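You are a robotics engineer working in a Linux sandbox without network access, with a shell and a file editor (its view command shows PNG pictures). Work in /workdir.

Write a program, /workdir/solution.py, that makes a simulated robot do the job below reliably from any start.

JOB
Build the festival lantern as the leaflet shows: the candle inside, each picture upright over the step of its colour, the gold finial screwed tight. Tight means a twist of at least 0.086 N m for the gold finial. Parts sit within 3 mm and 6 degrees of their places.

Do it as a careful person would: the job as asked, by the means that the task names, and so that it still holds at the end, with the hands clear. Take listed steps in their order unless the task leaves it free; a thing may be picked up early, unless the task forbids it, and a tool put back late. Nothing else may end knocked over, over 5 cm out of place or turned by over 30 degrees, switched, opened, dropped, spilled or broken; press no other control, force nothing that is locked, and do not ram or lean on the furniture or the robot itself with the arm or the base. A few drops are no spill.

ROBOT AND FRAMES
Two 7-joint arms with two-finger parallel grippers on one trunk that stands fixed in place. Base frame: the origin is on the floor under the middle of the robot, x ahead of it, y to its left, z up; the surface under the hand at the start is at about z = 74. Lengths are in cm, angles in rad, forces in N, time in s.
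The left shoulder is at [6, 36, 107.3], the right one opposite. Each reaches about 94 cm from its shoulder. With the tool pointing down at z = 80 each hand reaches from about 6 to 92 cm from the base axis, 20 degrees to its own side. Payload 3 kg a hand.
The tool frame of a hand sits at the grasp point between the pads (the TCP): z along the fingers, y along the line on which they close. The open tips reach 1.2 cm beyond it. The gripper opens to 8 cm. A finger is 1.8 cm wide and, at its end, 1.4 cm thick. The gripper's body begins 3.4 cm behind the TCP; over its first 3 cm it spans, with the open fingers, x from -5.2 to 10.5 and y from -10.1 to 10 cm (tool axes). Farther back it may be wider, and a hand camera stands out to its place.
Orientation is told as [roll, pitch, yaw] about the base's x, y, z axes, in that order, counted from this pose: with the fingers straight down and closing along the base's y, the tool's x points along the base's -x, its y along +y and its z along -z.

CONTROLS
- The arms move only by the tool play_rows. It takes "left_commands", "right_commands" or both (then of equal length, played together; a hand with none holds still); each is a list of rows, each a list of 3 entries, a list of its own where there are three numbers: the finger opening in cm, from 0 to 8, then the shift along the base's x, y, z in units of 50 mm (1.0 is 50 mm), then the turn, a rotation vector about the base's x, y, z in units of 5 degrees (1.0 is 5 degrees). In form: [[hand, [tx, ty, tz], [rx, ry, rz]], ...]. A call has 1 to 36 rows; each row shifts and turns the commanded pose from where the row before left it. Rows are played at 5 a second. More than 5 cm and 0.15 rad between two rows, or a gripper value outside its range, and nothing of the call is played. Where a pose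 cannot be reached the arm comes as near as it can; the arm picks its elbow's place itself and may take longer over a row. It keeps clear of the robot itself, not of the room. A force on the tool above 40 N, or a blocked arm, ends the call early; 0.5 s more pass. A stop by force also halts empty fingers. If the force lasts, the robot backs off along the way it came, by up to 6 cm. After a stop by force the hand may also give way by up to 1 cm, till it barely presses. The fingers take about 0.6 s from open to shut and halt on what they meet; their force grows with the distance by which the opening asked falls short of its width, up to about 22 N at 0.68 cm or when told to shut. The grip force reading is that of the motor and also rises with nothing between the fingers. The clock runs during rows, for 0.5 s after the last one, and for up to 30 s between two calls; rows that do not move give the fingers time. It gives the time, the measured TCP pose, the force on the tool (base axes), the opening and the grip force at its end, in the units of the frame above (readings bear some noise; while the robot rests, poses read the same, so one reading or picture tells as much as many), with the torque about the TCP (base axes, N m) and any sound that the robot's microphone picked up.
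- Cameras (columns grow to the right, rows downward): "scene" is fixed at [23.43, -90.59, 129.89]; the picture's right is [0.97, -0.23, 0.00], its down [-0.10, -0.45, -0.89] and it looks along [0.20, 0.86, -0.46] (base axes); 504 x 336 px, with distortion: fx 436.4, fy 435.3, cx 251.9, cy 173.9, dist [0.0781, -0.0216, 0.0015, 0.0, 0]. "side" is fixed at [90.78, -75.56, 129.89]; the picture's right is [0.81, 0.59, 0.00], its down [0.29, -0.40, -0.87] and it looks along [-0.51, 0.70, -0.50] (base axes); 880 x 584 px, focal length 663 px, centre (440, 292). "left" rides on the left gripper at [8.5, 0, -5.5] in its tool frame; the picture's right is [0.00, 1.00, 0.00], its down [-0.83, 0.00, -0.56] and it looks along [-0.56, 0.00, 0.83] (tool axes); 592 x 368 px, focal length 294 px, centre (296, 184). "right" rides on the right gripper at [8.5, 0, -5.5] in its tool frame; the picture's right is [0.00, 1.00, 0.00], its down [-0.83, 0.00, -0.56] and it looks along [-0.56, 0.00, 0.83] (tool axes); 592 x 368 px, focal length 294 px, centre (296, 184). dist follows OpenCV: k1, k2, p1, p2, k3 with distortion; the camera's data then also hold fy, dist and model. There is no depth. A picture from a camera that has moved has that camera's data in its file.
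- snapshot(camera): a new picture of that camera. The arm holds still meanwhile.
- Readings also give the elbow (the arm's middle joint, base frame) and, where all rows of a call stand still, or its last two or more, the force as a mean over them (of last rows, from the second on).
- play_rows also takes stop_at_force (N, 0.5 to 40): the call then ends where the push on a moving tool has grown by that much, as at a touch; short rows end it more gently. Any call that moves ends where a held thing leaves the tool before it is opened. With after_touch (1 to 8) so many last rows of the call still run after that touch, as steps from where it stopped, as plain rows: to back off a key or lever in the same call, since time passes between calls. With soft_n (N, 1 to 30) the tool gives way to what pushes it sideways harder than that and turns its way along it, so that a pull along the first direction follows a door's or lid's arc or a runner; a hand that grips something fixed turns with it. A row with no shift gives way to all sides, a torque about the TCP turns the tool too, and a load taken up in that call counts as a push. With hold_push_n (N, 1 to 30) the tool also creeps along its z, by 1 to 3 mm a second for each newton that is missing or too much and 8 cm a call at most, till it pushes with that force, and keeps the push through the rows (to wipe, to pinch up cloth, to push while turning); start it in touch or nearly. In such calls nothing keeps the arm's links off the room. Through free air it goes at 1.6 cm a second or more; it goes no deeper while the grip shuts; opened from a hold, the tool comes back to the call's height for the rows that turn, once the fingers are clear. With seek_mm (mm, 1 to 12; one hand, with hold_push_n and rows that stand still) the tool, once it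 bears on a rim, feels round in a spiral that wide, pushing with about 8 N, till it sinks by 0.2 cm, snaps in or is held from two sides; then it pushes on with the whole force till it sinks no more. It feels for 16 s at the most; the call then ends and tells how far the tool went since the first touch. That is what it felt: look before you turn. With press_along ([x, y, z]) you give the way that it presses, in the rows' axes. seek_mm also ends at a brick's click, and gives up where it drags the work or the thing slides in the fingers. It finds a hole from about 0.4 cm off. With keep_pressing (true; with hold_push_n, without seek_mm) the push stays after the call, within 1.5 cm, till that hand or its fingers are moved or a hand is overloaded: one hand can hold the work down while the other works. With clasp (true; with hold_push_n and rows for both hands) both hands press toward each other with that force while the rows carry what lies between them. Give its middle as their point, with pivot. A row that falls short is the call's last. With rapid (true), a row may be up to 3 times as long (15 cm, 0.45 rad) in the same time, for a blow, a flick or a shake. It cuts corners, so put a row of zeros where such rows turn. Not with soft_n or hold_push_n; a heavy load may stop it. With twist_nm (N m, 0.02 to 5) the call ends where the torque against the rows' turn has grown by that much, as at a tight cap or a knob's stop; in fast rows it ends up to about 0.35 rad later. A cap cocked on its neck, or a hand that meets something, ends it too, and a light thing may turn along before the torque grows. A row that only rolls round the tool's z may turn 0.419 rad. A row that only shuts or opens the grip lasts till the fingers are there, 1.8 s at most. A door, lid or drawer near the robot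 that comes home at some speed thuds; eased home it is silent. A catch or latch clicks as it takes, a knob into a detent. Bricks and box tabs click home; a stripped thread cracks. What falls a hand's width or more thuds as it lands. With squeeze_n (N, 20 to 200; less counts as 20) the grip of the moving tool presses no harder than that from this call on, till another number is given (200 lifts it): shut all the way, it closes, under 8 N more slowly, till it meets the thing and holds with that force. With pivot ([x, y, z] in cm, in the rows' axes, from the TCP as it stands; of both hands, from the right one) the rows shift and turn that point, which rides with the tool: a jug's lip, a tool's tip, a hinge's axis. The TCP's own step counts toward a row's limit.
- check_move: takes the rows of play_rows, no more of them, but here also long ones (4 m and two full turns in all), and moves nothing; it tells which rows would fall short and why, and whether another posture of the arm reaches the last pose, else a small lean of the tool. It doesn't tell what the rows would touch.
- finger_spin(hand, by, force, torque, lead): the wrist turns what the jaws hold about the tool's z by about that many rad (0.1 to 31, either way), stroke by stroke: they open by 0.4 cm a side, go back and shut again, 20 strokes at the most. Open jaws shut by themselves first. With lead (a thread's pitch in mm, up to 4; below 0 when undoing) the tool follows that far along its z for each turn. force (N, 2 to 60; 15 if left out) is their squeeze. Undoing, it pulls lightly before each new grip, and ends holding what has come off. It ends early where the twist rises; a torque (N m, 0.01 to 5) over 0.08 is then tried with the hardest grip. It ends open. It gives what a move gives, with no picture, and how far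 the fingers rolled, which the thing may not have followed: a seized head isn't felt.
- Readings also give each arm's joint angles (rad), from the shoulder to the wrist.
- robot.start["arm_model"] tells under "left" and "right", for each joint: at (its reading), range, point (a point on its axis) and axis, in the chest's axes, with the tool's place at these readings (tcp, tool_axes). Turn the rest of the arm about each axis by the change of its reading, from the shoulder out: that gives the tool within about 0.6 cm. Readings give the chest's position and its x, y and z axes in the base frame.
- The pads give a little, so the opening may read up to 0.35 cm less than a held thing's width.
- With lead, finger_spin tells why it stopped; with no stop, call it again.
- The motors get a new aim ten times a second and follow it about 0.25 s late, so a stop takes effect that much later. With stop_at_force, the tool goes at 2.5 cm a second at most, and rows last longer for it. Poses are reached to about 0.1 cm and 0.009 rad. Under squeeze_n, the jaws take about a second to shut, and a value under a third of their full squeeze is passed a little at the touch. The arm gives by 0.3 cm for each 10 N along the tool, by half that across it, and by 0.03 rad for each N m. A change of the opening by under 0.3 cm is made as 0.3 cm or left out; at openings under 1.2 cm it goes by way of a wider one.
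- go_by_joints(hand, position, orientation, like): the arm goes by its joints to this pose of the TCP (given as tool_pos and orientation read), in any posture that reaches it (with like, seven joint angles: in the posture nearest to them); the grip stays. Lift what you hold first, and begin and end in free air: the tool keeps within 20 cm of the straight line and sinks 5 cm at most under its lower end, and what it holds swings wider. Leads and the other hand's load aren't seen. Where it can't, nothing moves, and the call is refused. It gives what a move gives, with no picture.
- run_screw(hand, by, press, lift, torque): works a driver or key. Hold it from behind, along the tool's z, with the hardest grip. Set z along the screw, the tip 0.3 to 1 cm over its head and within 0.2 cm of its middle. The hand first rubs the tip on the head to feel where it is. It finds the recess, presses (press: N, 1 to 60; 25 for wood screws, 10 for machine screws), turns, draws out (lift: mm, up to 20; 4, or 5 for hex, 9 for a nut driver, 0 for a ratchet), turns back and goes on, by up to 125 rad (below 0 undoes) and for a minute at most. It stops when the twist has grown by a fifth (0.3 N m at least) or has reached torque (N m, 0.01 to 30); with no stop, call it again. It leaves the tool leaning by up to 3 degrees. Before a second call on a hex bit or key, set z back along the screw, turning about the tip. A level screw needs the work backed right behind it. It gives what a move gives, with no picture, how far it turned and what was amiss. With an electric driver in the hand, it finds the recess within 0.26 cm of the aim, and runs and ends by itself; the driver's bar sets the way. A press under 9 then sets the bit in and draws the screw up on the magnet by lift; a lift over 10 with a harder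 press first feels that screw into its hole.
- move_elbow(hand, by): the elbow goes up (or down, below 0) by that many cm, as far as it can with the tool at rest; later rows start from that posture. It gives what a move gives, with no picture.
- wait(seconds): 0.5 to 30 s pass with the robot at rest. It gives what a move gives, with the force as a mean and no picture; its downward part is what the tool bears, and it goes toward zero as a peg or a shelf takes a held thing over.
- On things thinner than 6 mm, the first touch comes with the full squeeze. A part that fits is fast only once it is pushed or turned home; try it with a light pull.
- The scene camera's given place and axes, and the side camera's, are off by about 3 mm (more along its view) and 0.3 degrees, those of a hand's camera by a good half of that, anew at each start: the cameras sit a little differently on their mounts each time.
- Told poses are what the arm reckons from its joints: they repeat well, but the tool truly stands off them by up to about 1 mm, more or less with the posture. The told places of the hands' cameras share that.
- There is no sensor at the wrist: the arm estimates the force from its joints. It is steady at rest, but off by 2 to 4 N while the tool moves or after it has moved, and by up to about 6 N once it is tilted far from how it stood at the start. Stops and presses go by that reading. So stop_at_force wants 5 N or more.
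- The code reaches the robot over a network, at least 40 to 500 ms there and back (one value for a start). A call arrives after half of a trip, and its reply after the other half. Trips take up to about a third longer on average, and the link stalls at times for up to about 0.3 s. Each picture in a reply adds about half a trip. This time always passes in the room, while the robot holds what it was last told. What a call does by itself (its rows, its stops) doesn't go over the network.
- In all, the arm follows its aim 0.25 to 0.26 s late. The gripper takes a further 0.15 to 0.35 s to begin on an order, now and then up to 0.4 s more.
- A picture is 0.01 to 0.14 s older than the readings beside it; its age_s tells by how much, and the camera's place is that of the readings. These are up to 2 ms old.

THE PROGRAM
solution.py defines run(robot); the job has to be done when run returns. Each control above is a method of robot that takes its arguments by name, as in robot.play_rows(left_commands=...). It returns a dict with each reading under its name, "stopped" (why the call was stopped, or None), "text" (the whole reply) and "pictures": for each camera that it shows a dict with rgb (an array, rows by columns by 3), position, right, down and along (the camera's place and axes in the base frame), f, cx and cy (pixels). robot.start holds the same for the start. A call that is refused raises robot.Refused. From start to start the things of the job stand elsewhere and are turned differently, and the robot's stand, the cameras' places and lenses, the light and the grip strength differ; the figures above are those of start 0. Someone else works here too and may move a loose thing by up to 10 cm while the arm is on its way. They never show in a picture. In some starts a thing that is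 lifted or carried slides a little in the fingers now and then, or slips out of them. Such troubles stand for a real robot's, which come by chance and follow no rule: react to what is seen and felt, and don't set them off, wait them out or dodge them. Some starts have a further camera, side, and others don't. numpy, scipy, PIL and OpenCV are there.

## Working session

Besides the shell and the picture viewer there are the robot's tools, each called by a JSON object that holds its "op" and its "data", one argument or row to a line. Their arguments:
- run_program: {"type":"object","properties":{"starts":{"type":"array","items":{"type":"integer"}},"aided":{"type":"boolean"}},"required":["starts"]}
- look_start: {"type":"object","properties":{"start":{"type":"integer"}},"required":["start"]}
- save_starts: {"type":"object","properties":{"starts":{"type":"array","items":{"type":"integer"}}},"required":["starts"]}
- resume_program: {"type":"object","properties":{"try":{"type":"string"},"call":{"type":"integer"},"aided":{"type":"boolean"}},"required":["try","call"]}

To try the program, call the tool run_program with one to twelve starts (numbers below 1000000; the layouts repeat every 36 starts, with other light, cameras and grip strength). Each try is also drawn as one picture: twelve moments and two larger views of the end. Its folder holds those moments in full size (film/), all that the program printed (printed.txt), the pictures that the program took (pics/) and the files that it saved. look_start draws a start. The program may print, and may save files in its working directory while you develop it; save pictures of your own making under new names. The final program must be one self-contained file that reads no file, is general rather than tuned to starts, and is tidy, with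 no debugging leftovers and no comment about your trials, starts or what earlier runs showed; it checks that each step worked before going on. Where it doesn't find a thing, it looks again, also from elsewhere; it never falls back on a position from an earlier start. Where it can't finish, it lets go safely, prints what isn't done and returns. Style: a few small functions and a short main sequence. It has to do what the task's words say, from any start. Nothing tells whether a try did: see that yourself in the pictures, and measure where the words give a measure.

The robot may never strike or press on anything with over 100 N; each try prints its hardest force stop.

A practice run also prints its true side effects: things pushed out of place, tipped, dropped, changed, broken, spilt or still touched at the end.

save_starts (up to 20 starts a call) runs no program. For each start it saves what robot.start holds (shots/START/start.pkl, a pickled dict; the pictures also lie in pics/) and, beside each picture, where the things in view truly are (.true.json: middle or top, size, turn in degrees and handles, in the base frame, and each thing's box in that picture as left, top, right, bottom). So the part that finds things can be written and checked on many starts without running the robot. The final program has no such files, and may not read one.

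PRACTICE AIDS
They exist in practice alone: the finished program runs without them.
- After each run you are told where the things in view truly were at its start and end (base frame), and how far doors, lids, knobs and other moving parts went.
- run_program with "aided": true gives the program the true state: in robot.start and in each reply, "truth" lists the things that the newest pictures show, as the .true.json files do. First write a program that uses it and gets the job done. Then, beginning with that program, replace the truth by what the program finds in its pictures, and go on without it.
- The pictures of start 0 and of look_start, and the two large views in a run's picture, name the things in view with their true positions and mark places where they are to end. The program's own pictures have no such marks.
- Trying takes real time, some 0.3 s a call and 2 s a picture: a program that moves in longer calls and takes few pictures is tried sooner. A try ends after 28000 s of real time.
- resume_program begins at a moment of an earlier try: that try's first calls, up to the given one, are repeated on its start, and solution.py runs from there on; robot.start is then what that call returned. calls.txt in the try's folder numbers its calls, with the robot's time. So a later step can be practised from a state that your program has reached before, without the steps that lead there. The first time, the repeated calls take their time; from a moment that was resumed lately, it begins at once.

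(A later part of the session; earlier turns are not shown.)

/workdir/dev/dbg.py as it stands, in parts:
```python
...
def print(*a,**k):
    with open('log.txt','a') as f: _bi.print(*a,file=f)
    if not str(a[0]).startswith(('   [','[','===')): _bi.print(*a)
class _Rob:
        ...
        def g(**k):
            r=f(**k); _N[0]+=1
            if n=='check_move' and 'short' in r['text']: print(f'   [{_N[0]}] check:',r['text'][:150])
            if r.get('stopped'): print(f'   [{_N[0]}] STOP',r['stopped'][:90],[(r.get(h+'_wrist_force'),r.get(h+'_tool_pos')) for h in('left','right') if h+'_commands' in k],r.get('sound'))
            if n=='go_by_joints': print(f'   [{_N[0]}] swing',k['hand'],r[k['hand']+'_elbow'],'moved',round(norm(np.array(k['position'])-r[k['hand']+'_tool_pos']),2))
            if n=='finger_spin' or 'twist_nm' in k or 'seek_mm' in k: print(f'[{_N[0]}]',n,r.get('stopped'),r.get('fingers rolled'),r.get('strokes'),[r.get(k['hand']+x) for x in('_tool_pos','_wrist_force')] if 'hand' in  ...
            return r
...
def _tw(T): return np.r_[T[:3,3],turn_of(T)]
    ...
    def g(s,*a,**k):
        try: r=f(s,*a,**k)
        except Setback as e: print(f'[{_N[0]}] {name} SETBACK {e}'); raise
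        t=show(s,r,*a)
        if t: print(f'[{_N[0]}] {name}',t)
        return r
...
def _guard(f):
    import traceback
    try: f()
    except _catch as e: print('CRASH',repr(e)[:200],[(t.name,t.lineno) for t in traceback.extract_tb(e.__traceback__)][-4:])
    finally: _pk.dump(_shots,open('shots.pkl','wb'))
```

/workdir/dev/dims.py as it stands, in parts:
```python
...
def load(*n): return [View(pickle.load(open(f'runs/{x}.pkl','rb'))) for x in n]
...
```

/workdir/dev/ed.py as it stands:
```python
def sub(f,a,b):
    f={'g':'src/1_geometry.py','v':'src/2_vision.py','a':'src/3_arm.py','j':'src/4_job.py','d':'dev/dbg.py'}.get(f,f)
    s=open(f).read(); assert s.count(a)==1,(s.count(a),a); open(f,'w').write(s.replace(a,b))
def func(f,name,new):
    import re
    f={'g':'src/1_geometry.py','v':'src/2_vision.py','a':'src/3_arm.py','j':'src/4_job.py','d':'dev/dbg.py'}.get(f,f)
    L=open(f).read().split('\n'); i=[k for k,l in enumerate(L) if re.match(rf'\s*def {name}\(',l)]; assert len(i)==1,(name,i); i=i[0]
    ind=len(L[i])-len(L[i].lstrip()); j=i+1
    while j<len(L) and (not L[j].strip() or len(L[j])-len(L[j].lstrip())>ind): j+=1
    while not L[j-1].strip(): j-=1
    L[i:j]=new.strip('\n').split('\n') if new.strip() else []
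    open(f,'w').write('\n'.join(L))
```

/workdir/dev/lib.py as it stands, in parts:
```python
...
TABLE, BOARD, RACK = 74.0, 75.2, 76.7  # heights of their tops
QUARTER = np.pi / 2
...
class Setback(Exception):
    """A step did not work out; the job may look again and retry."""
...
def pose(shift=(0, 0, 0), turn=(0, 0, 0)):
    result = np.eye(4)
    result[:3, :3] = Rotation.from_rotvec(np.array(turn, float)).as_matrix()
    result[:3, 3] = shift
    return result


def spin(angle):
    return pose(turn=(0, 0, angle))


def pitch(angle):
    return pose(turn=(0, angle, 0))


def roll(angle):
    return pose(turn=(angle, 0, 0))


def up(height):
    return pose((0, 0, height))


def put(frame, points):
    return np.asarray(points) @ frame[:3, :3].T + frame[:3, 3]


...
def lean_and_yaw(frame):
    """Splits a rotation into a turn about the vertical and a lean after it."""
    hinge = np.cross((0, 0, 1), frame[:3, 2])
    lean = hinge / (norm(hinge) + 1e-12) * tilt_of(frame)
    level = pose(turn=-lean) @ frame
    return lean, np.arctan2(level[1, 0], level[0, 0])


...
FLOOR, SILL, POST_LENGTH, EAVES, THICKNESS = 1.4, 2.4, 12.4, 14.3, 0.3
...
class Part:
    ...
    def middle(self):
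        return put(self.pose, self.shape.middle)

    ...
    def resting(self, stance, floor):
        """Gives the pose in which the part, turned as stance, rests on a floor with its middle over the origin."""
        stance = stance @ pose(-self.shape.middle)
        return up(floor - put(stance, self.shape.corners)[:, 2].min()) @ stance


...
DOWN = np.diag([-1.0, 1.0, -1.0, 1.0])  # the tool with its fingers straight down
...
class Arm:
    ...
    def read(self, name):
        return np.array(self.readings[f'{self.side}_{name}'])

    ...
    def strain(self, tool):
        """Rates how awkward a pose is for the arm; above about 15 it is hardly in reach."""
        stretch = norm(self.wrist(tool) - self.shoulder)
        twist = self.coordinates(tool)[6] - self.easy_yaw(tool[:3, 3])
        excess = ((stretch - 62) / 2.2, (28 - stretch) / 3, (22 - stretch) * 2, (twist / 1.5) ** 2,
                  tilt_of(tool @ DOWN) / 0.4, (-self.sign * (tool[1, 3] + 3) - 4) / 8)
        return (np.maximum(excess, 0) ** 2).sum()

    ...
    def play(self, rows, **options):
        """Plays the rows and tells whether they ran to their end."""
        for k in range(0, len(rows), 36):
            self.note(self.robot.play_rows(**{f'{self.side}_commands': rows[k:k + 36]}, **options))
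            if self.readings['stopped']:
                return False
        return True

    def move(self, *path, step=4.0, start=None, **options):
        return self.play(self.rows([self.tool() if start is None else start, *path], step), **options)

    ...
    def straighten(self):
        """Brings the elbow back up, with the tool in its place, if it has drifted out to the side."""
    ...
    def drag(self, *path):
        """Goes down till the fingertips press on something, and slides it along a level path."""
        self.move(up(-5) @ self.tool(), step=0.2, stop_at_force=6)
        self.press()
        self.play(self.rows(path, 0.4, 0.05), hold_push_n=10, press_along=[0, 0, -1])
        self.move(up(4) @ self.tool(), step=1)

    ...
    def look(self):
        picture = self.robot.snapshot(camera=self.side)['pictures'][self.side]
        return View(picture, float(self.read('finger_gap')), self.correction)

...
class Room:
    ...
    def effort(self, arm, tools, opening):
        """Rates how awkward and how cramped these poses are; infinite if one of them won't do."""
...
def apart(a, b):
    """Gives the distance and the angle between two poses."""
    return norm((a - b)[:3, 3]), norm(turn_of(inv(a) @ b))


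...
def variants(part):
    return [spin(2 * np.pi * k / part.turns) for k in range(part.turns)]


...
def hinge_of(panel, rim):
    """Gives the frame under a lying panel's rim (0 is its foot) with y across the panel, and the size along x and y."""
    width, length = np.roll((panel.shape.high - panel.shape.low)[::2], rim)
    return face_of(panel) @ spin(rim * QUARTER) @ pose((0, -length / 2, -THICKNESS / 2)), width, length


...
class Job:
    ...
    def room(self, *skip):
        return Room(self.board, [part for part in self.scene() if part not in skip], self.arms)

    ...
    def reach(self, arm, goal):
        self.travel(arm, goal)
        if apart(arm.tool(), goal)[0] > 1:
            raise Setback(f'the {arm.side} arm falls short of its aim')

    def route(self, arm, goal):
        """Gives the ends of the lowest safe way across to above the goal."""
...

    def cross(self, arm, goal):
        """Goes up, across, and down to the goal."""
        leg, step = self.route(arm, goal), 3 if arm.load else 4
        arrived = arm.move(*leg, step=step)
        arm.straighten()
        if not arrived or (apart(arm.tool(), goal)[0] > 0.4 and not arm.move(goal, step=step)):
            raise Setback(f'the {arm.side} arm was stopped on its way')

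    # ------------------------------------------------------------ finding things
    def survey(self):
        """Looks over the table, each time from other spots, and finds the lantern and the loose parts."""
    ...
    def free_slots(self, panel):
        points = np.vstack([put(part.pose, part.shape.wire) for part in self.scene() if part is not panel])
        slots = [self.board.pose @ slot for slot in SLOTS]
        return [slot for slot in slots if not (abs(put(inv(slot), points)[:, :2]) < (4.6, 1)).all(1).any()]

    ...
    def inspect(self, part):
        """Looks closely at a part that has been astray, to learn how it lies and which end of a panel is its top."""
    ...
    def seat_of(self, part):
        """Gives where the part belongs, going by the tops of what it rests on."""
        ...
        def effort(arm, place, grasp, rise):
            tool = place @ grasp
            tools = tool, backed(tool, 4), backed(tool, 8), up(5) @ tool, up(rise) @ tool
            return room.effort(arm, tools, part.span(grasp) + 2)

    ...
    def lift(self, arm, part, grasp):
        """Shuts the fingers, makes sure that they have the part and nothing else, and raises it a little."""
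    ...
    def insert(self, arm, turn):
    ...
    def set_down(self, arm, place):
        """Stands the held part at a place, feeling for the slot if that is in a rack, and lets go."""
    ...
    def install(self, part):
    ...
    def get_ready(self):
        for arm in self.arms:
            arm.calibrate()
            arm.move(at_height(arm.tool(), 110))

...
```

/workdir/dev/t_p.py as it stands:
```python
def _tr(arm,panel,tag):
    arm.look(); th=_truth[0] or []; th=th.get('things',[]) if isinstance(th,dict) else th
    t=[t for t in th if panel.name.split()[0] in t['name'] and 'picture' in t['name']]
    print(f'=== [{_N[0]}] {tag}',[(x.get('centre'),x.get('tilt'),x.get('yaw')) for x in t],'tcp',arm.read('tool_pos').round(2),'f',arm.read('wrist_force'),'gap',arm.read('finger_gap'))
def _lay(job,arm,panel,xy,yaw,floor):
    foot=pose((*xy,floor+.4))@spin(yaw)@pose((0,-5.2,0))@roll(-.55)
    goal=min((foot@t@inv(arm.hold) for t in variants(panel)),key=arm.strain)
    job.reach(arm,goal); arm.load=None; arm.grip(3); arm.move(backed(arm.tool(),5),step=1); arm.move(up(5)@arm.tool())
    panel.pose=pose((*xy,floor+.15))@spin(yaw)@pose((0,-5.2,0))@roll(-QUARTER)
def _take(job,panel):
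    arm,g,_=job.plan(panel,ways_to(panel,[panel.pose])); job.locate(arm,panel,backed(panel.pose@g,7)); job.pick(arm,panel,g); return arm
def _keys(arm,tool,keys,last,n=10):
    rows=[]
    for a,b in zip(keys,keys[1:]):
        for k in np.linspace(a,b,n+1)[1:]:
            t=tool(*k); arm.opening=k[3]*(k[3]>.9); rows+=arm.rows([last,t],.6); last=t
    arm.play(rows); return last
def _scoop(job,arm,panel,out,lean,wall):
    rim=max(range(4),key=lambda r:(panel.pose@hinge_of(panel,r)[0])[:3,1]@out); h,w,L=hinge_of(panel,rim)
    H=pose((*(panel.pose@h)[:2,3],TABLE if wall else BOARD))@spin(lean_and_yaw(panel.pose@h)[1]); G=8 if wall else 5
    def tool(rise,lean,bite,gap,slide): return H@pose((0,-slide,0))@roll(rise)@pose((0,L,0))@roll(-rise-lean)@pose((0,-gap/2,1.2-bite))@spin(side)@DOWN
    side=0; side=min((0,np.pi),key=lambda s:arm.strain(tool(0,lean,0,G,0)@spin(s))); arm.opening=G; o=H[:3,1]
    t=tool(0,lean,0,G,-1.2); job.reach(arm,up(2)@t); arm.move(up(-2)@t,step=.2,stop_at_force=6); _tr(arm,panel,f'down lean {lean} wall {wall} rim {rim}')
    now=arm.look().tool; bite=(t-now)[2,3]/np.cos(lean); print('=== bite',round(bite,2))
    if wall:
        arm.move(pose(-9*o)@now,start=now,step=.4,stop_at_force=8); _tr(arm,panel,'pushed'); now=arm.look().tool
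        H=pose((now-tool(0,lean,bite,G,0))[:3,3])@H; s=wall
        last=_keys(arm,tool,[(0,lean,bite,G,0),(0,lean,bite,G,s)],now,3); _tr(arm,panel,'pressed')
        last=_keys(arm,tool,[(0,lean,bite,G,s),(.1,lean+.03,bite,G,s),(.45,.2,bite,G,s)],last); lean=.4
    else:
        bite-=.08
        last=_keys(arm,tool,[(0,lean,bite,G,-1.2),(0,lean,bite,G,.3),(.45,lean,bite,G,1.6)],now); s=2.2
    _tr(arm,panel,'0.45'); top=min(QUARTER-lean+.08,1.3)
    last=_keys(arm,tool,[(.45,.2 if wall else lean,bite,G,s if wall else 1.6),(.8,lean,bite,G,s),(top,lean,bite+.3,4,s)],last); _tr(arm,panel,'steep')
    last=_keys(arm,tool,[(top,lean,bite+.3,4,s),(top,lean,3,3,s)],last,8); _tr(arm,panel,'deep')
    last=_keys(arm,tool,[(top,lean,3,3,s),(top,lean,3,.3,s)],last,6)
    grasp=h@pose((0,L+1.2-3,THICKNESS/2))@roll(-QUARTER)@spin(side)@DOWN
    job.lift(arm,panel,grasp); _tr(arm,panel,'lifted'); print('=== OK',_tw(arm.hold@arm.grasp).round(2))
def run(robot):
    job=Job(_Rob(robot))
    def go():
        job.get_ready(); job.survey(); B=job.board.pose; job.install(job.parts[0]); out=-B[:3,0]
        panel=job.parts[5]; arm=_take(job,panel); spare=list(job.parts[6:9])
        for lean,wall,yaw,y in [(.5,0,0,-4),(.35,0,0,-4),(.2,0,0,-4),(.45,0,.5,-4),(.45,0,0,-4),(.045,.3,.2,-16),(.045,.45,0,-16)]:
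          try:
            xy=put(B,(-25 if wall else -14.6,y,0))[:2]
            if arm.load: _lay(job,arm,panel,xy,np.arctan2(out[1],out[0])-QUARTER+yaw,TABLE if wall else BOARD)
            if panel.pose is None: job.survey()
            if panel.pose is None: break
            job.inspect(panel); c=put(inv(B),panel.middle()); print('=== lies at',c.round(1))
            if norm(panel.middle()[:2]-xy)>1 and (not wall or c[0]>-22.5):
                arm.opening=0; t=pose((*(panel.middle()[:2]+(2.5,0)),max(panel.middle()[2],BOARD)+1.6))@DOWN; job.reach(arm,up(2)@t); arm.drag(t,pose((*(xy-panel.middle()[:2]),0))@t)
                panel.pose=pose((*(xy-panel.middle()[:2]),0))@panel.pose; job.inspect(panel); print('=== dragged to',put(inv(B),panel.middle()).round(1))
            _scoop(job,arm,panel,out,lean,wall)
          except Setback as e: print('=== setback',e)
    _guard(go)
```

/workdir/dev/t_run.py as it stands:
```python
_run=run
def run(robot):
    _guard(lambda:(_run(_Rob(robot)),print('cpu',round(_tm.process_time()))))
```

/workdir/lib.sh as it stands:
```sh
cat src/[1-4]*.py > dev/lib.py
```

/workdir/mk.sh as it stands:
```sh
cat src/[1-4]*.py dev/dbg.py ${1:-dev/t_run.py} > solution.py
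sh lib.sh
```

View /workdir/runs/050_start2/film.png

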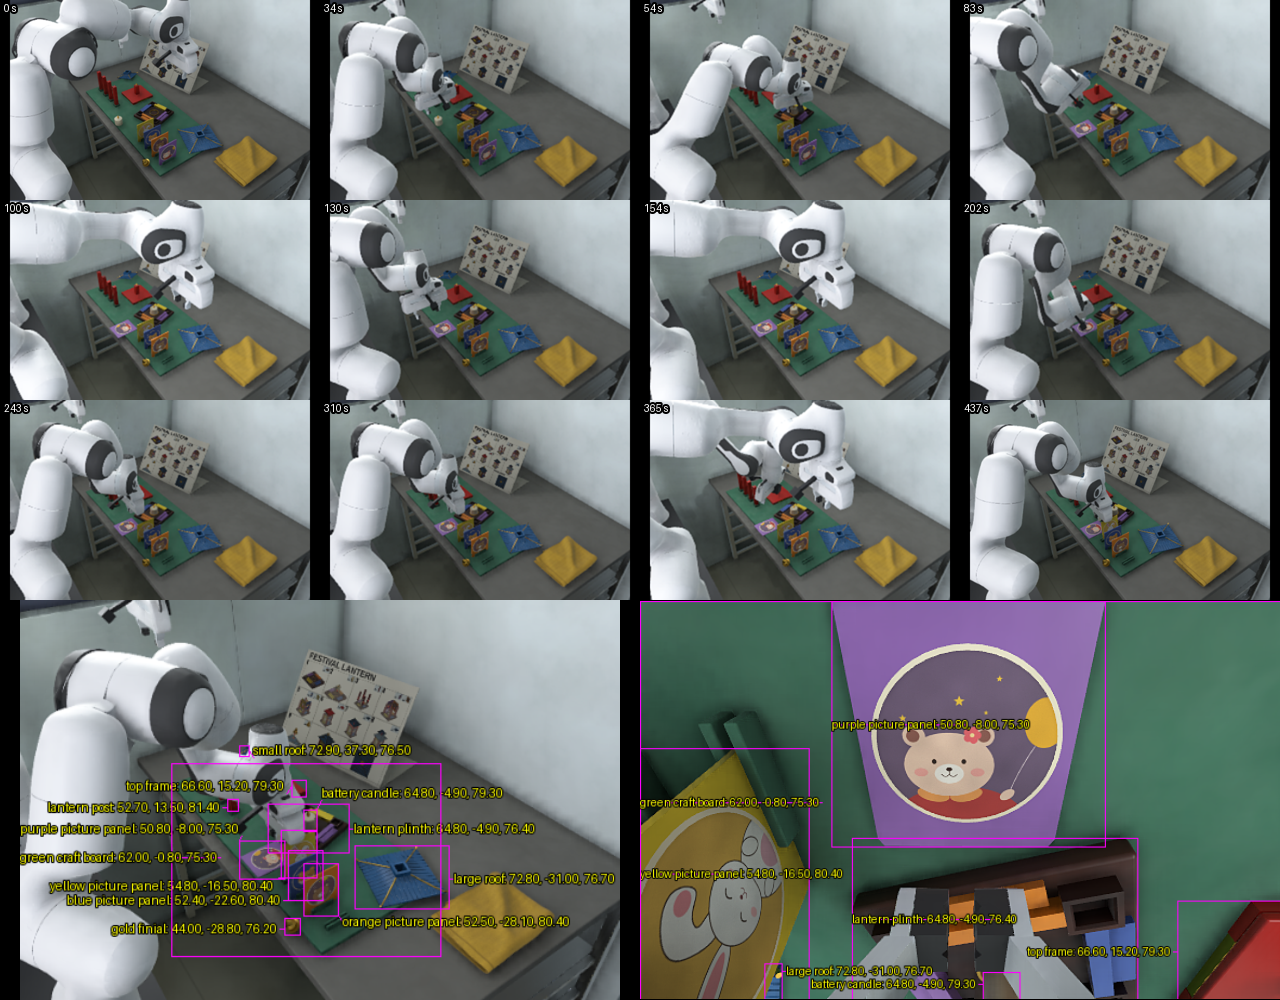

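```bash
cd /workdir && python - <<'E'
import sys; sys.path.insert(0,'dev')
from ed import *
func('j','cross','''
    def cross(self, arm, goal):
        """Goes up, across, and gently down to the goal."""
        arrived = arm.move(*self.route(arm, goal), step=3 if arm.load else 4)
        arm.straighten()
        if not arrived or (apart(arm.tool(), goal)[0] > 0.4 and not arm.move(goal, step=1.5)):
            raise Setback(f'the {arm.side} arm was stopped on its way')
''')
s=open('dev/t_p.py').read(); s=s[:s.index('def _keys')]
s+='''def _keys(arm,tool,keys,last,n=10):
    rows=[]
    for a,b in zip(keys,keys[1:]):
        for k in np.linspace(a,b,n+1)[1:]:
            t=tool(*k); arm.opening=k[3]*(k[3]>.9); rows+=arm.rows([last,t],.45); last=t
    if not arm.play(rows,stop_at_force=28): arm.move(up(3)@arm.tool(),step=.5); raise Setback('stopped')
    return last
def _scoop(job,arm,panel,out,lean,wall):
    rim=max(range(4),key=lambda r:(panel.pose@hinge_of(panel,r)[0])[:3,1]@out); h,w,L=hinge_of(panel,rim)
    H=pose((*(panel.pose@h)[:2,3],TABLE if wall else BOARD))@spin(lean_and_yaw(panel.pose@h)[1]); G=8
    def tool(rise,lean,bite,gap,slide): return H@pose((0,-slide,0))@roll(rise)@pose((0,L,0))@roll(-rise-lean)@pose((0,-gap/2,1.2-bite))@spin(side)@DOWN
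    side=0; side=min((0,np.pi),key=lambda s:arm.strain(tool(0,lean,0,G,0)@spin(s))); arm.opening=G; o=H[:3,1]
    t=tool(0,lean,0,G,-1); print('=== try',lean,wall,'rim',rim)
    if np.isinf(job.room(panel).effort(arm,[up(3)@t],8)): raise Setback('no room')
    job.reach(arm,up(3)@t)
    if wall:
        arm.move(up(-.6)@t,step=.2,stop_at_force=6); now=arm.look().tool; print('=== touch',round((now-t)[2,3],2)); bite=0
        arm.move(pose(-9*o)@now,start=now,step=.4,stop_at_force=8); _tr(arm,panel,'pushed'); new=arm.look().tool; print('=== rose',round((new-now)[2,3],2))
        H=pose((*(new-tool(0,lean,0,G,0))[:2,3],(now-t)[2,3]))@H; s=wall
        last=_keys(arm,tool,[(0,lean,0,G,0),(0,lean,0,G,s)],new,3); _tr(arm,panel,'pressed')
        last=_keys(arm,tool,[(0,lean,0,G,s),(.08,lean,0,G,s)],last,6); _tr(arm,panel,'0.08')
        last=_keys(arm,tool,[(.08,lean,0,G,s),(.45,.2,.1,G,s)],last); _tr(arm,panel,'0.45'); top=1.25; lean=.4
        last=_keys(arm,tool,[(.45,.2,.1,G,s),(.8,lean,.3,G,s),(top,lean,1,4,s)],last); _tr(arm,panel,'steep'); bite=1
    else:
        bite=.6; t=tool(0,lean,bite,G,-1); arm.move(t,step=.3,stop_at_force=8); now=arm.look().tool
        last=_keys(arm,tool,[(0,lean,bite,G,-1),(0,lean,bite,G,.3)],now,4)
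        last=_keys(arm,tool,[(0,lean,bite,G,.3),(.3,lean,bite,G,1.8)],last); s=2.2; _tr(arm,panel,'0.3'); top=QUARTER-lean+.1
        last=_keys(arm,tool,[(.3,lean,bite,G,1.8),(top,lean,bite,4,s)],last); _tr(arm,panel,'steep')
    last=_keys(arm,tool,[(top,lean,bite,4,s),(top,lean,3,3,s)],last,8); _tr(arm,panel,'deep')
    last=_keys(arm,tool,[(top,lean,3,3,s),(top,lean,3,1,s)],last,5)
    grasp=h@pose((0,L+1.2-3,THICKNESS/2))@roll(-QUARTER)@spin(side)@DOWN
    job.lift(arm,panel,grasp); print('=== OK',_tw(arm.hold@arm.grasp).round(2))
def run(robot):
    job=Job(_Rob(robot))
    def go():
        job.get_ready(); job.survey(); B=job.board.pose; job.install(job.parts[0])
        for panel,tries in zip(job.parts[5:9],([(.045,.3,.2),(.02,.45,0),(.045,.2,-.3)],[(.75,0,0),(.95,0,0),(.65,0,0)])):
          arm=_take(job,panel)
          for lean,wall,yaw in tries:
           try:
            xy=put(B,(-3,-45,0) if wall else (-14.9,-3,0))[:2]; out=-B[:3,1] if wall else -B[:3,0]
            if arm.load: _lay(job,arm,panel,xy,np.arctan2(out[1],out[0])-QUARTER+yaw,TABLE if wall else BOARD)
            job.inspect(panel); c=put(inv(B),panel.middle()); print('=== lies at',c.round(1))
            if not wall and c[0]>-15:
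                arm.opening=0; t=pose((*(panel.middle()[:2]+(2,0)),BOARD+1.6))@spin(QUARTER)@DOWN; d=pose((-15.6-c[0],0,0))
                if np.isinf(job.room(panel).effort(arm,[t,d@t],0)): raise Setback('no room to drag')
                job.reach(arm,up(2.5)@t); arm.drag(t,d@t); panel.pose=d@panel.pose; job.inspect(panel); print('=== dragged to',put(inv(B),panel.middle()).round(1))
            _scoop(job,arm,panel,out,lean,wall)
           except Setback as e:
            print('=== setback',e)
            if panel.pose is None: break
          if arm.load: job.set_down(arm,min((s@t@panel.resting(pitch(q*QUARTER),0) for s in job.free_slots(panel) for t in variants(panel) for q in range(4)),key=lambda g:arm.strain(g@arm.grasp)))
    _guard(go)
'''
open('dev/t_p.py','w').write(s)
open('dev/t_tmp.py','w').write(s+'''
def run(robot):
    job=Job(_Rob(robot)); job.get_ready(); job.survey(); panel=job.parts[5]; B=job.board.pose; job.parts[0].pose=job.seat_of(job.parts[0])
    for lean,wall in((.75,0),(.95,0),(.045,.3)):
        panel.pose=B@(pose((-3,-44,-1.05))@spin(np.pi) if wall else pose((-15.6,-3,.15))@spin(QUARTER))@pose((0,-5.2,0))@roll(-QUARTER)
        try: _scoop(job,job.arms[1],panel,-B[:3,int(wall>0)],lean,wall)
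        except Setback as e: print(e)
''')
E
T=dev/t_tmp.py OMP_NUM_THREADS=1 S=a timeout 550 python dev/simu.py 2 2>&1 | tail -15 | cut -c1-200; grep === runs/sima/log.txt | sed 's/\[(.*)\]//' | cut -c1-150; sh mk.sh dev/t_p.py
```

```text
the fingers missed the purple panel
the fingers missed the purple panel
the fingers missed the purple panel
off seat: [('candle', np.float64(18.57)), ('post', np.float64(33.74)), ('post', np.float64(27.84)), ('post', np.float64(21.99)), ('post', np.float64(16.26)), ('purple panel', np.float64(27.79)), ('ora
=== checkpoint 12 survey
=== try 0.75 0 rim 0
=== [18] 0.3  tcp [46.01 -3.71 81.47] f [0. 0. 0.] gap 8.0
=== [20] steep  tcp [48.62 -3.66 85.36] f [0. 0. 0.] gap 4.0
=== [22] deep  tcp [49.89 -3.64 83.26] f [0. 0. 0.] gap 3.0
=== try 0.95 0 rim 0
=== [32] 0.3  tcp [45.33 -3.72 81.91] f [0. 0. 0.] gap 8.0
=== [34] steep  tcp [46.71 -3.7  84.11] f [0. 0. 0.] gap 4.0
=== [36] deep  tcp [48.37 -3.67 82.3 ] f [0. 0. 0.] gap 3.0
=== try 0.045 0.3 rim 0
=== touch -0.6
=== [46] pushed  tcp [ 59.71 -37.84  74.78] f [0. 0. 0.] gap 8
=== rose -0.0
=== [49] pressed  tcp [ 59.71 -37.54  74.78] f [0. 0. 0.] gap 8.0
=== [51] 0.08  tcp [ 59.71 -37.5   75.62] f [0. 0. 0.] gap 8.0
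=== [53] 0.45  tcp [ 59.69 -36.73  79.84] f [0. 0. 0.] gap 8.0
=== [55] steep  tcp [ 59.62 -32.53  84.33] f [0. 0. 0.] gap 4.0
=== [57] deep  tcp [ 59.61 -32.21  82.29] f [0. 0. 0.] gap 3.0
```

```bash
cd /workdir && sed -i 's/(-3,-45,0) if wall/(-1,-45,0) if wall/' dev/t_p.py && sh mk.sh dev/t_p.py && python -c "import ast;ast.parse(open('solution.py').read())"
```

```text
(no output)
```

{"op": "run_program", "data": {
  "starts": [2],
  "aided": true
}}

```text
start 2: the program ran to its end; ended at 386 s after 231 calls; force stops 0; side effects: none; picture: runs/051_start2/film.png
truly, at the start (base frame, cm): lantern plinth middle [64.8, -4.6, 76.4], turned 107.0 degrees; battery candle middle [46.9, 0.1, 77.8], turned -51.0 degrees; lantern post middle [52.6, 31.9, 81.4], turned -89.0 degrees; lantern post middle [52.7, 25.9, 81.4], turned -89.0 degrees; lantern post middle [52.8, 19.9, 81.4], turned -89.0 degrees; lantern post middle [52.9, 13.9, 81.4], turned -89.0 degrees; yellow picture panel middle [52.3, -16.6, 80.4], turned 1.0 degrees; blue picture panel middle [52.4, -22.2, 80.4], turned 1.0 degrees; orange picture panel middle [52.5, -27.8, 80.4], turned 1.0 degrees; purple picture panel middle [52.5, -33.4, 80.4], turned 1.0 degrees; top frame middle [66.8, 15.5, 79.3], turned -179.0 degrees; large roof middle [72.8, -30.7, 76.7], turned -108.0 degrees; small roof middle [73.1, 37.6, 76.5], turned 33.0 degrees; gold finial middle [43.9, -28.7, 76.2], turned 138.0 degrees; green craft board middle [62.1, -0.4, 75.3], turned -89.0 degrees; lantern leaflet middle [97.5, 22.4, 87.3], turned -78.0 degrees
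truly, at the end (base frame, cm): lantern plinth middle [65.2, -4.6, 76.4], turned 106.0 degrees; battery candle middle [65.2, -4.6, 79.3], turned -80.0 degrees; lantern post middle [52.6, 32.0, 81.4], turned -89.0 degrees; lantern post middle [52.7, 26.0, 81.4], turned -89.0 degrees; lantern post middle [52.8, 20.0, 81.4], turned -89.0 degrees; lantern post middle [52.9, 14.0, 81.4], turned -89.0 degrees; yellow picture panel middle [52.3, -16.5, 80.4], turned 1.0 degrees; blue picture panel middle [52.4, -22.1, 80.4], turned 1.0 degrees; orange picture panel middle [52.5, -33.3, 80.5], turned 1.0 degrees; purple picture panel middle [60.5, -42.7, 74.1], turned 1.0 degrees; top frame middle [66.8, 15.6, 79.3], turned -179.0 degrees; large roof middle [72.8, -30.7, 76.7], turned -108.0 degrees; small roof middle [73.1, 37.6, 76.5], turned 33.0 degrees; gold finial middle [43.9, -28.6, 76.2], turned 139.0 degrees; yellow t-shirt middle [81.6, -51.1, 75.2], its own corners (two of the hem, then the upper outer ends) [[69.1, -44.0, 74.2], [70.4, -43.7, 75.2], [79.2, -52.2, 75.6], [79.7, -53.7, 74.5]], the middle of its top edge [71.9, -58.3, 74.9], 25% lying open; green craft board middle [62.1, -0.4, 75.3], turned -89.0 degrees
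```

```bash
cd /workdir; grep "^===\|STOP\|short" runs/051_start2/log.txt | grep -v "changed by as much" | sed 's/  */ /g' | cut -c1-170
```

```text
=== checkpoint 14 survey
=== checkpoint 38 candle
=== lies at [ -1.2 -43.2 -1. ]
=== try 0.045 0.3 rim 0
=== touch 0.19
=== [66] pushed [([61.5, -43.4, 74.2], 90, 12.0)] tcp [ 61.91 -44.55 75.45] f [ 0.2 -1.9 -0.6] gap 8.0
=== rose 0.01
=== [69] pressed [([61.5, -43.4, 74.1], 90, 12.0)] tcp [ 61.94 -44.55 75.47] f [ 0.1 -8.2 0.7] gap 8.0
=== [71] 0.08 [([61.4, -43.4, 74.6], 86, 11.0)] tcp [ 61.84 -44.52 76.27] f [ 0.5 -8.7 -2.3] gap 8.0
=== [73] 0.45 [([61.4, -42.9, 76.5], 64, 12.0)] tcp [ 61.79 -43.8 80.68] f [-1.4 -9.3 1.4] gap 8.0
=== [75] steep [([60.2, -43.0, 74.1], 90, -1.0)] tcp [ 60.82 -39.26 85.03] f [ 0.8 -0.7 -1.1] gap 4.0
=== [77] deep [([60.2, -43.0, 74.1], 90, -1.0)] tcp [ 60.71 -38.93 83.01] f [ 1.6 0. -0.5] gap 3.1
=== setback the fingers missed the purple panel
=== lies at [ -2.6 -42.6 -0.9]
=== try 0.02 0.45 rim 0
=== touch 0.24
=== [90] pushed [([60.5, -42.7, 74.2], 90, 1.0)] tcp [ 60.32 -43.95 75.48] f [ 0.8 -1.2 -1.4] gap 8.0
=== rose 0.04
=== [93] pressed [([60.5, -42.7, 74.2], 90, 1.0)] tcp [ 60.32 -43.92 75.46] f [ 1. -10.3 0.7] gap 8.0
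=== [95] 0.08 [([60.5, -42.7, 74.1], 90, 1.0)] tcp [ 60.32 -43.45 76.17] f [ 0.7 -0.3 -2.2] gap 8.0
=== [97] 0.45 [([60.5, -42.7, 74.1], 90, 1.0)] tcp [ 60.32 -42.76 80.51] f [ 0.1 -1. -0.4] gap 8.0
=== [99] steep [([60.5, -42.7, 74.1], 90, 1.0)] tcp [ 60.44 -38.51 85.05] f [ 0.8 -0.6 -1.6] gap 4.0
=== [101] deep [([60.5, -42.7, 74.1], 90, 1.0)] tcp [ 60.5 -38.2 83. ] f [-0.8 -0.9 -2.6] gap 3.1
=== setback the fingers missed the purple panel
=== lies at [ -2.3 -42.3 -0.9]
=== try 0.045 0.2 rim 0
=== touch 0.23
=== [114] pushed [([60.5, -42.7, 74.2], 90, 1.0)] tcp [ 60.62 -43.95 75.51] f [ 0.2 -1.3 -0.6] gap 8.0
=== rose -0.0
=== [117] pressed [([60.5, -42.7, 74.2], 90, 1.0)] tcp [ 60.62 -43.92 75.55] f [ 1.9 -5.8 -1.2] gap 8.0
=== [119] 0.08 [([60.5, -42.7, 74.6], 85, 1.0)] tcp [ 60.61 -43.88 76.37] f [ 0.4 -6. -1.7] gap 8.0
=== [121] 0.45 [([60.5, -42.7, 74.1], 90, 1.0)] tcp [ 60.58 -42.85 80.5 ] f [ 1.1 -0.7 -1.4] gap 7.96
=== [123] steep [([60.5, -42.7, 74.1], 90, 1.0)] tcp [ 60.56 -38.72 85.05] f [ 0.2 -2.3 -1.8] gap 3.96
=== [125] deep [([60.5, -42.7, 74.1], 90, 1.0)] tcp [ 60.57 -38.4 83.07] f [ 1.6 0.1 -1.6] gap 2.96
=== setback the fingers missed the purple panel
 [145] cross right short 0.09 0.01 elbow 11.4 [ 26.57 -32.38 132.41] at [48.1 -3.5 82.8] lean 31 yaw 91 strain 1.9
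=== lies at [-15.6 -3. 0.1]
=== try 0.75 0 rim 0
=== [161] 0.3 [([48.6, -3.6, 76.9], 73, 90.0)] tcp [46.16 -3.54 81.32] f [-0.7 -1.2 -1.1] gap 8.0
=== [163] steep [([51.2, -3.6, 79.4], 39, 90.0)] tcp [48.82 -3.45 85.21] f [ 0. -1.4 -2. ] gap 4.02
=== [165] deep [([51.3, -3.6, 79.4], 38, 90.0)] tcp [50.06 -3.52 83.15] f [-0.4 -0.3 -0.6] gap 3.12
=== OK [-0.02 0.02 0.13 -0. -0. -0. ]
=== lies at [-15.5 -3.1 0. ]
=== try 0.95 0 rim 0
=== [188] 0.3 [([49.0, -3.6, 76.8], 74, 92.0)] tcp [45.66 -3.61 81.77] f [ 0.1 -1.4 -1.1] gap 8.0
=== [190] steep [([50.5, -3.5, 78.7], 49, 92.0)] tcp [47.09 -3.6 83.97] f [-0.7 -2.5 -0.9] gap 4.02
=== [192] deep [([51.4, -3.6, 78.5], 53, 92.0)] tcp [48.7 -3.63 82.11] f [-1. -0.9 -0.2] gap 3.04
=== OK [ 0.03 0.01 0.33 -0. -0.01 0. ]
=== lies at [-15.2 -2.9 0.1]
=== try 0.65 0 rim 0
=== [215] 0.3 [([49.3, -3.5, 76.8], 74, 91.0)] tcp [46.9 -3.38 81.11] f [ 0.2 -2.3 -1.8] gap 7.96
=== [217] steep [([52.3, -3.5, 79.6], 34, 92.0)] tcp [50.27 -3.37 85.71] f [-1. -1.6 -0.9] gap 3.98
=== [219] deep [([52.3, -3.5, 79.7], 33, 92.0)] tcp [51.29 -3.38 83.52] f [-0.7 -1.6 -1. ] gap 2.98
=== OK [ 0.01 0.02 -0.04 -0. 0. 0. ]
```

```bash
cd /workdir && cat > dev/landed.py <<'E'
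import sys,glob,re,pickle,numpy as np
for d in sorted(glob.glob('runs/04[2-8]*'))+sorted(sum((glob.glob(f'runs/{a}*') for a in sys.argv[1:]),[])):
    try: L=open(d+'/log.txt').read()
    except: continue
    for m in re.finditer(r'=== drop (\w+) panel call (\d+)|\[(\d+)\] install SETBACK the (\w+) panel left',L):
        col=m[1] or m[4]; n=int(m[2] or m[3]); got=None; B=None
        for f in sorted(glob.glob(d+'/v*.pkl')):
            k=int(f[-8:-4])
            if n<k<n+25:
                th=pickle.load(open(f,'rb'))[0].get('truth') or []
                th=th.get('things',[]) if isinstance(th,dict) else th
                for t in th:
                    if col in t['name'] and 'picture' in t['name'] and got is None: got=t
                    if 'board' in t['name']: B=t
        if got and B: print(d[5:],col,'real' if m[4] else '',np.round(np.subtract(got['centre'],B['centre']),1),'tilt',got['tilt'],'yaw',got['yaw'],'board',B['centre'][0])
        else: print(d[5:],col,'unseen')
E
python dev/landed.py
```

```text
042_start0 purple  [ -7.4 -23.4   4.6] tilt 28 yaw 0.0 board 42.5
042_start0 orange  [ -9.8 -24.2   3.8] tilt 90 yaw 90.0 board 42.5
042_start0 yellow  [-10.1 -18.1   5.7] tilt 25 yaw 0.0 board 42.5
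042_start1 purple  [  2.4 -41.3  -0.4] tilt 93 yaw 61.0 board 42.3
042_start1 orange  [  8.1 -17.2   0.4] tilt 90 yaw 96.0 board 42.3
042_start33 purple  [ -6.6 -22.    5. ] tilt 13 yaw -1.0 board 42.6
042_start33 orange  [-10.4 -27.5   5.1] tilt 6 yaw -1.0 board 42.6
042_start33 blue  [ 0.  -9.9  2.1] tilt 67 yaw 2.0 board 42.6
042_start33 yellow  [-10.2 -16.3   5.1] tilt 6 yaw -1.0 board 42.6
042_start6 purple  [-21.5 -22.1  -0.4] tilt 96 yaw 109.0 board 42.5
042_start6 orange  [-24.7 -22.   -0.5] tilt 93 yaw 147.0 board 42.5
042_start6 blue  [ -0.1 -15.5   0.8] tilt 90 yaw -78.0 board 42.5
042_start6 yellow  [-16.8  -6.9   1. ] tilt 90 yaw 126.0 board 42.5
042_start7 purple  [-12.9 -17.4   4.2] tilt 90 yaw 84.0 board 45.9
042_start7 orange  [-23.9 -26.4   0.3] tilt 136 yaw 179.0 board 45.9
042_start7 blue  [ -2.9 -12.1   0. ] tilt 90 yaw 47.0 board 45.9
042_start9 purple  [ -4.4 -21.6   6.1] tilt 17 yaw 4.0 board 51.1
042_start9 orange  [ -6.1 -22.5   5.1] tilt 7 yaw 11.0 board 51.1
042_start9 yellow  [-68.8 -30.5 -75.2] tilt 90 yaw 117.0 board 51.1
048_start13 purple  [ -0.8 -37.7  -0.1] tilt 89 yaw 96.0 board 47.5
048_start13 orange  [ -4.2  -7.1 -75.2] tilt 90 yaw 63.0 board 47.5
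048_start13 blue  [ -2.6 -19.4   0.8] tilt 99 yaw -43.0 board 47.5
048_start13 yellow  [-26.1  -7.5  -1.2] tilt 90 yaw 144.0 board 47.5
048_start2 purple  [  1.3 -26.2   0.7] tilt 87 yaw -70.0 board 62.1
048_start2 orange  [  2.1 -19.8   0.4] tilt 90 yaw -65.0 board 62.1
048_start2 orange real [ -5.2 -24.6   4. ] tilt 103 yaw 84.0 board 62.1
048_start2 blue  [ -0.9 -19.3   0.7] tilt 87 yaw -52.0 board 62.2
048_start2 yellow  [ -6.3 -19.2   1.4] tilt 95 yaw 27.0 board 62.2
048_start29 purple  [  0.4 -30.4   1.6] tilt 75 yaw -92.0 board 41.2
048_start29 purple real [ -7.  -32.7   4.3] tilt 90 yaw -89.0 board 41.2
048_start29 orange  [ -9.5 -24.3   5.3] tilt 37 yaw 1.0 board 41.2
048_start29 yellow  [-10.3  -7.4   0. ] tilt 90 yaw 21.0 board 41.2
048_start33 purple  [-10.4 -32.6   5.1] tilt 0 yaw -1.0 board 42.6
048_start33 orange  [  0.1 -22.9   4.3] tilt 90 yaw 171.0 board 42.6
048_start33 blue  [ -4.5 -16.4   5.1] tilt 8 yaw -1.0 board 42.6
048_start33 yellow  [-10.1 -15.4   5.1] tilt 6 yaw -1.0 board 42.6
048_start4 purple  [ -9.  -28.2   5. ] tilt 14 yaw -5.0 board 48.1
048_start4 blue  [-26.7 -24.5 -75.2] tilt 90 yaw -172.0 board 48.1
048_start4 yellow  [  0.6 -10.5   1.9] tilt 90 yaw -73.0 board 48.1
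048_start8 purple  [ -2.6 -30.5   0.8] tilt 89 yaw -73.0 board 61.7
048_start8 orange  [-15.9 -21.    5.1] tilt 109 yaw 161.0 board 61.7
048_start8 blue  [-10.6 -20.8   5.1] tilt 6 yaw -2.0 board 61.7
048_start8 yellow  [-10.2 -16.1   5.1] tilt 6 yaw -2.0 board 61.7
```

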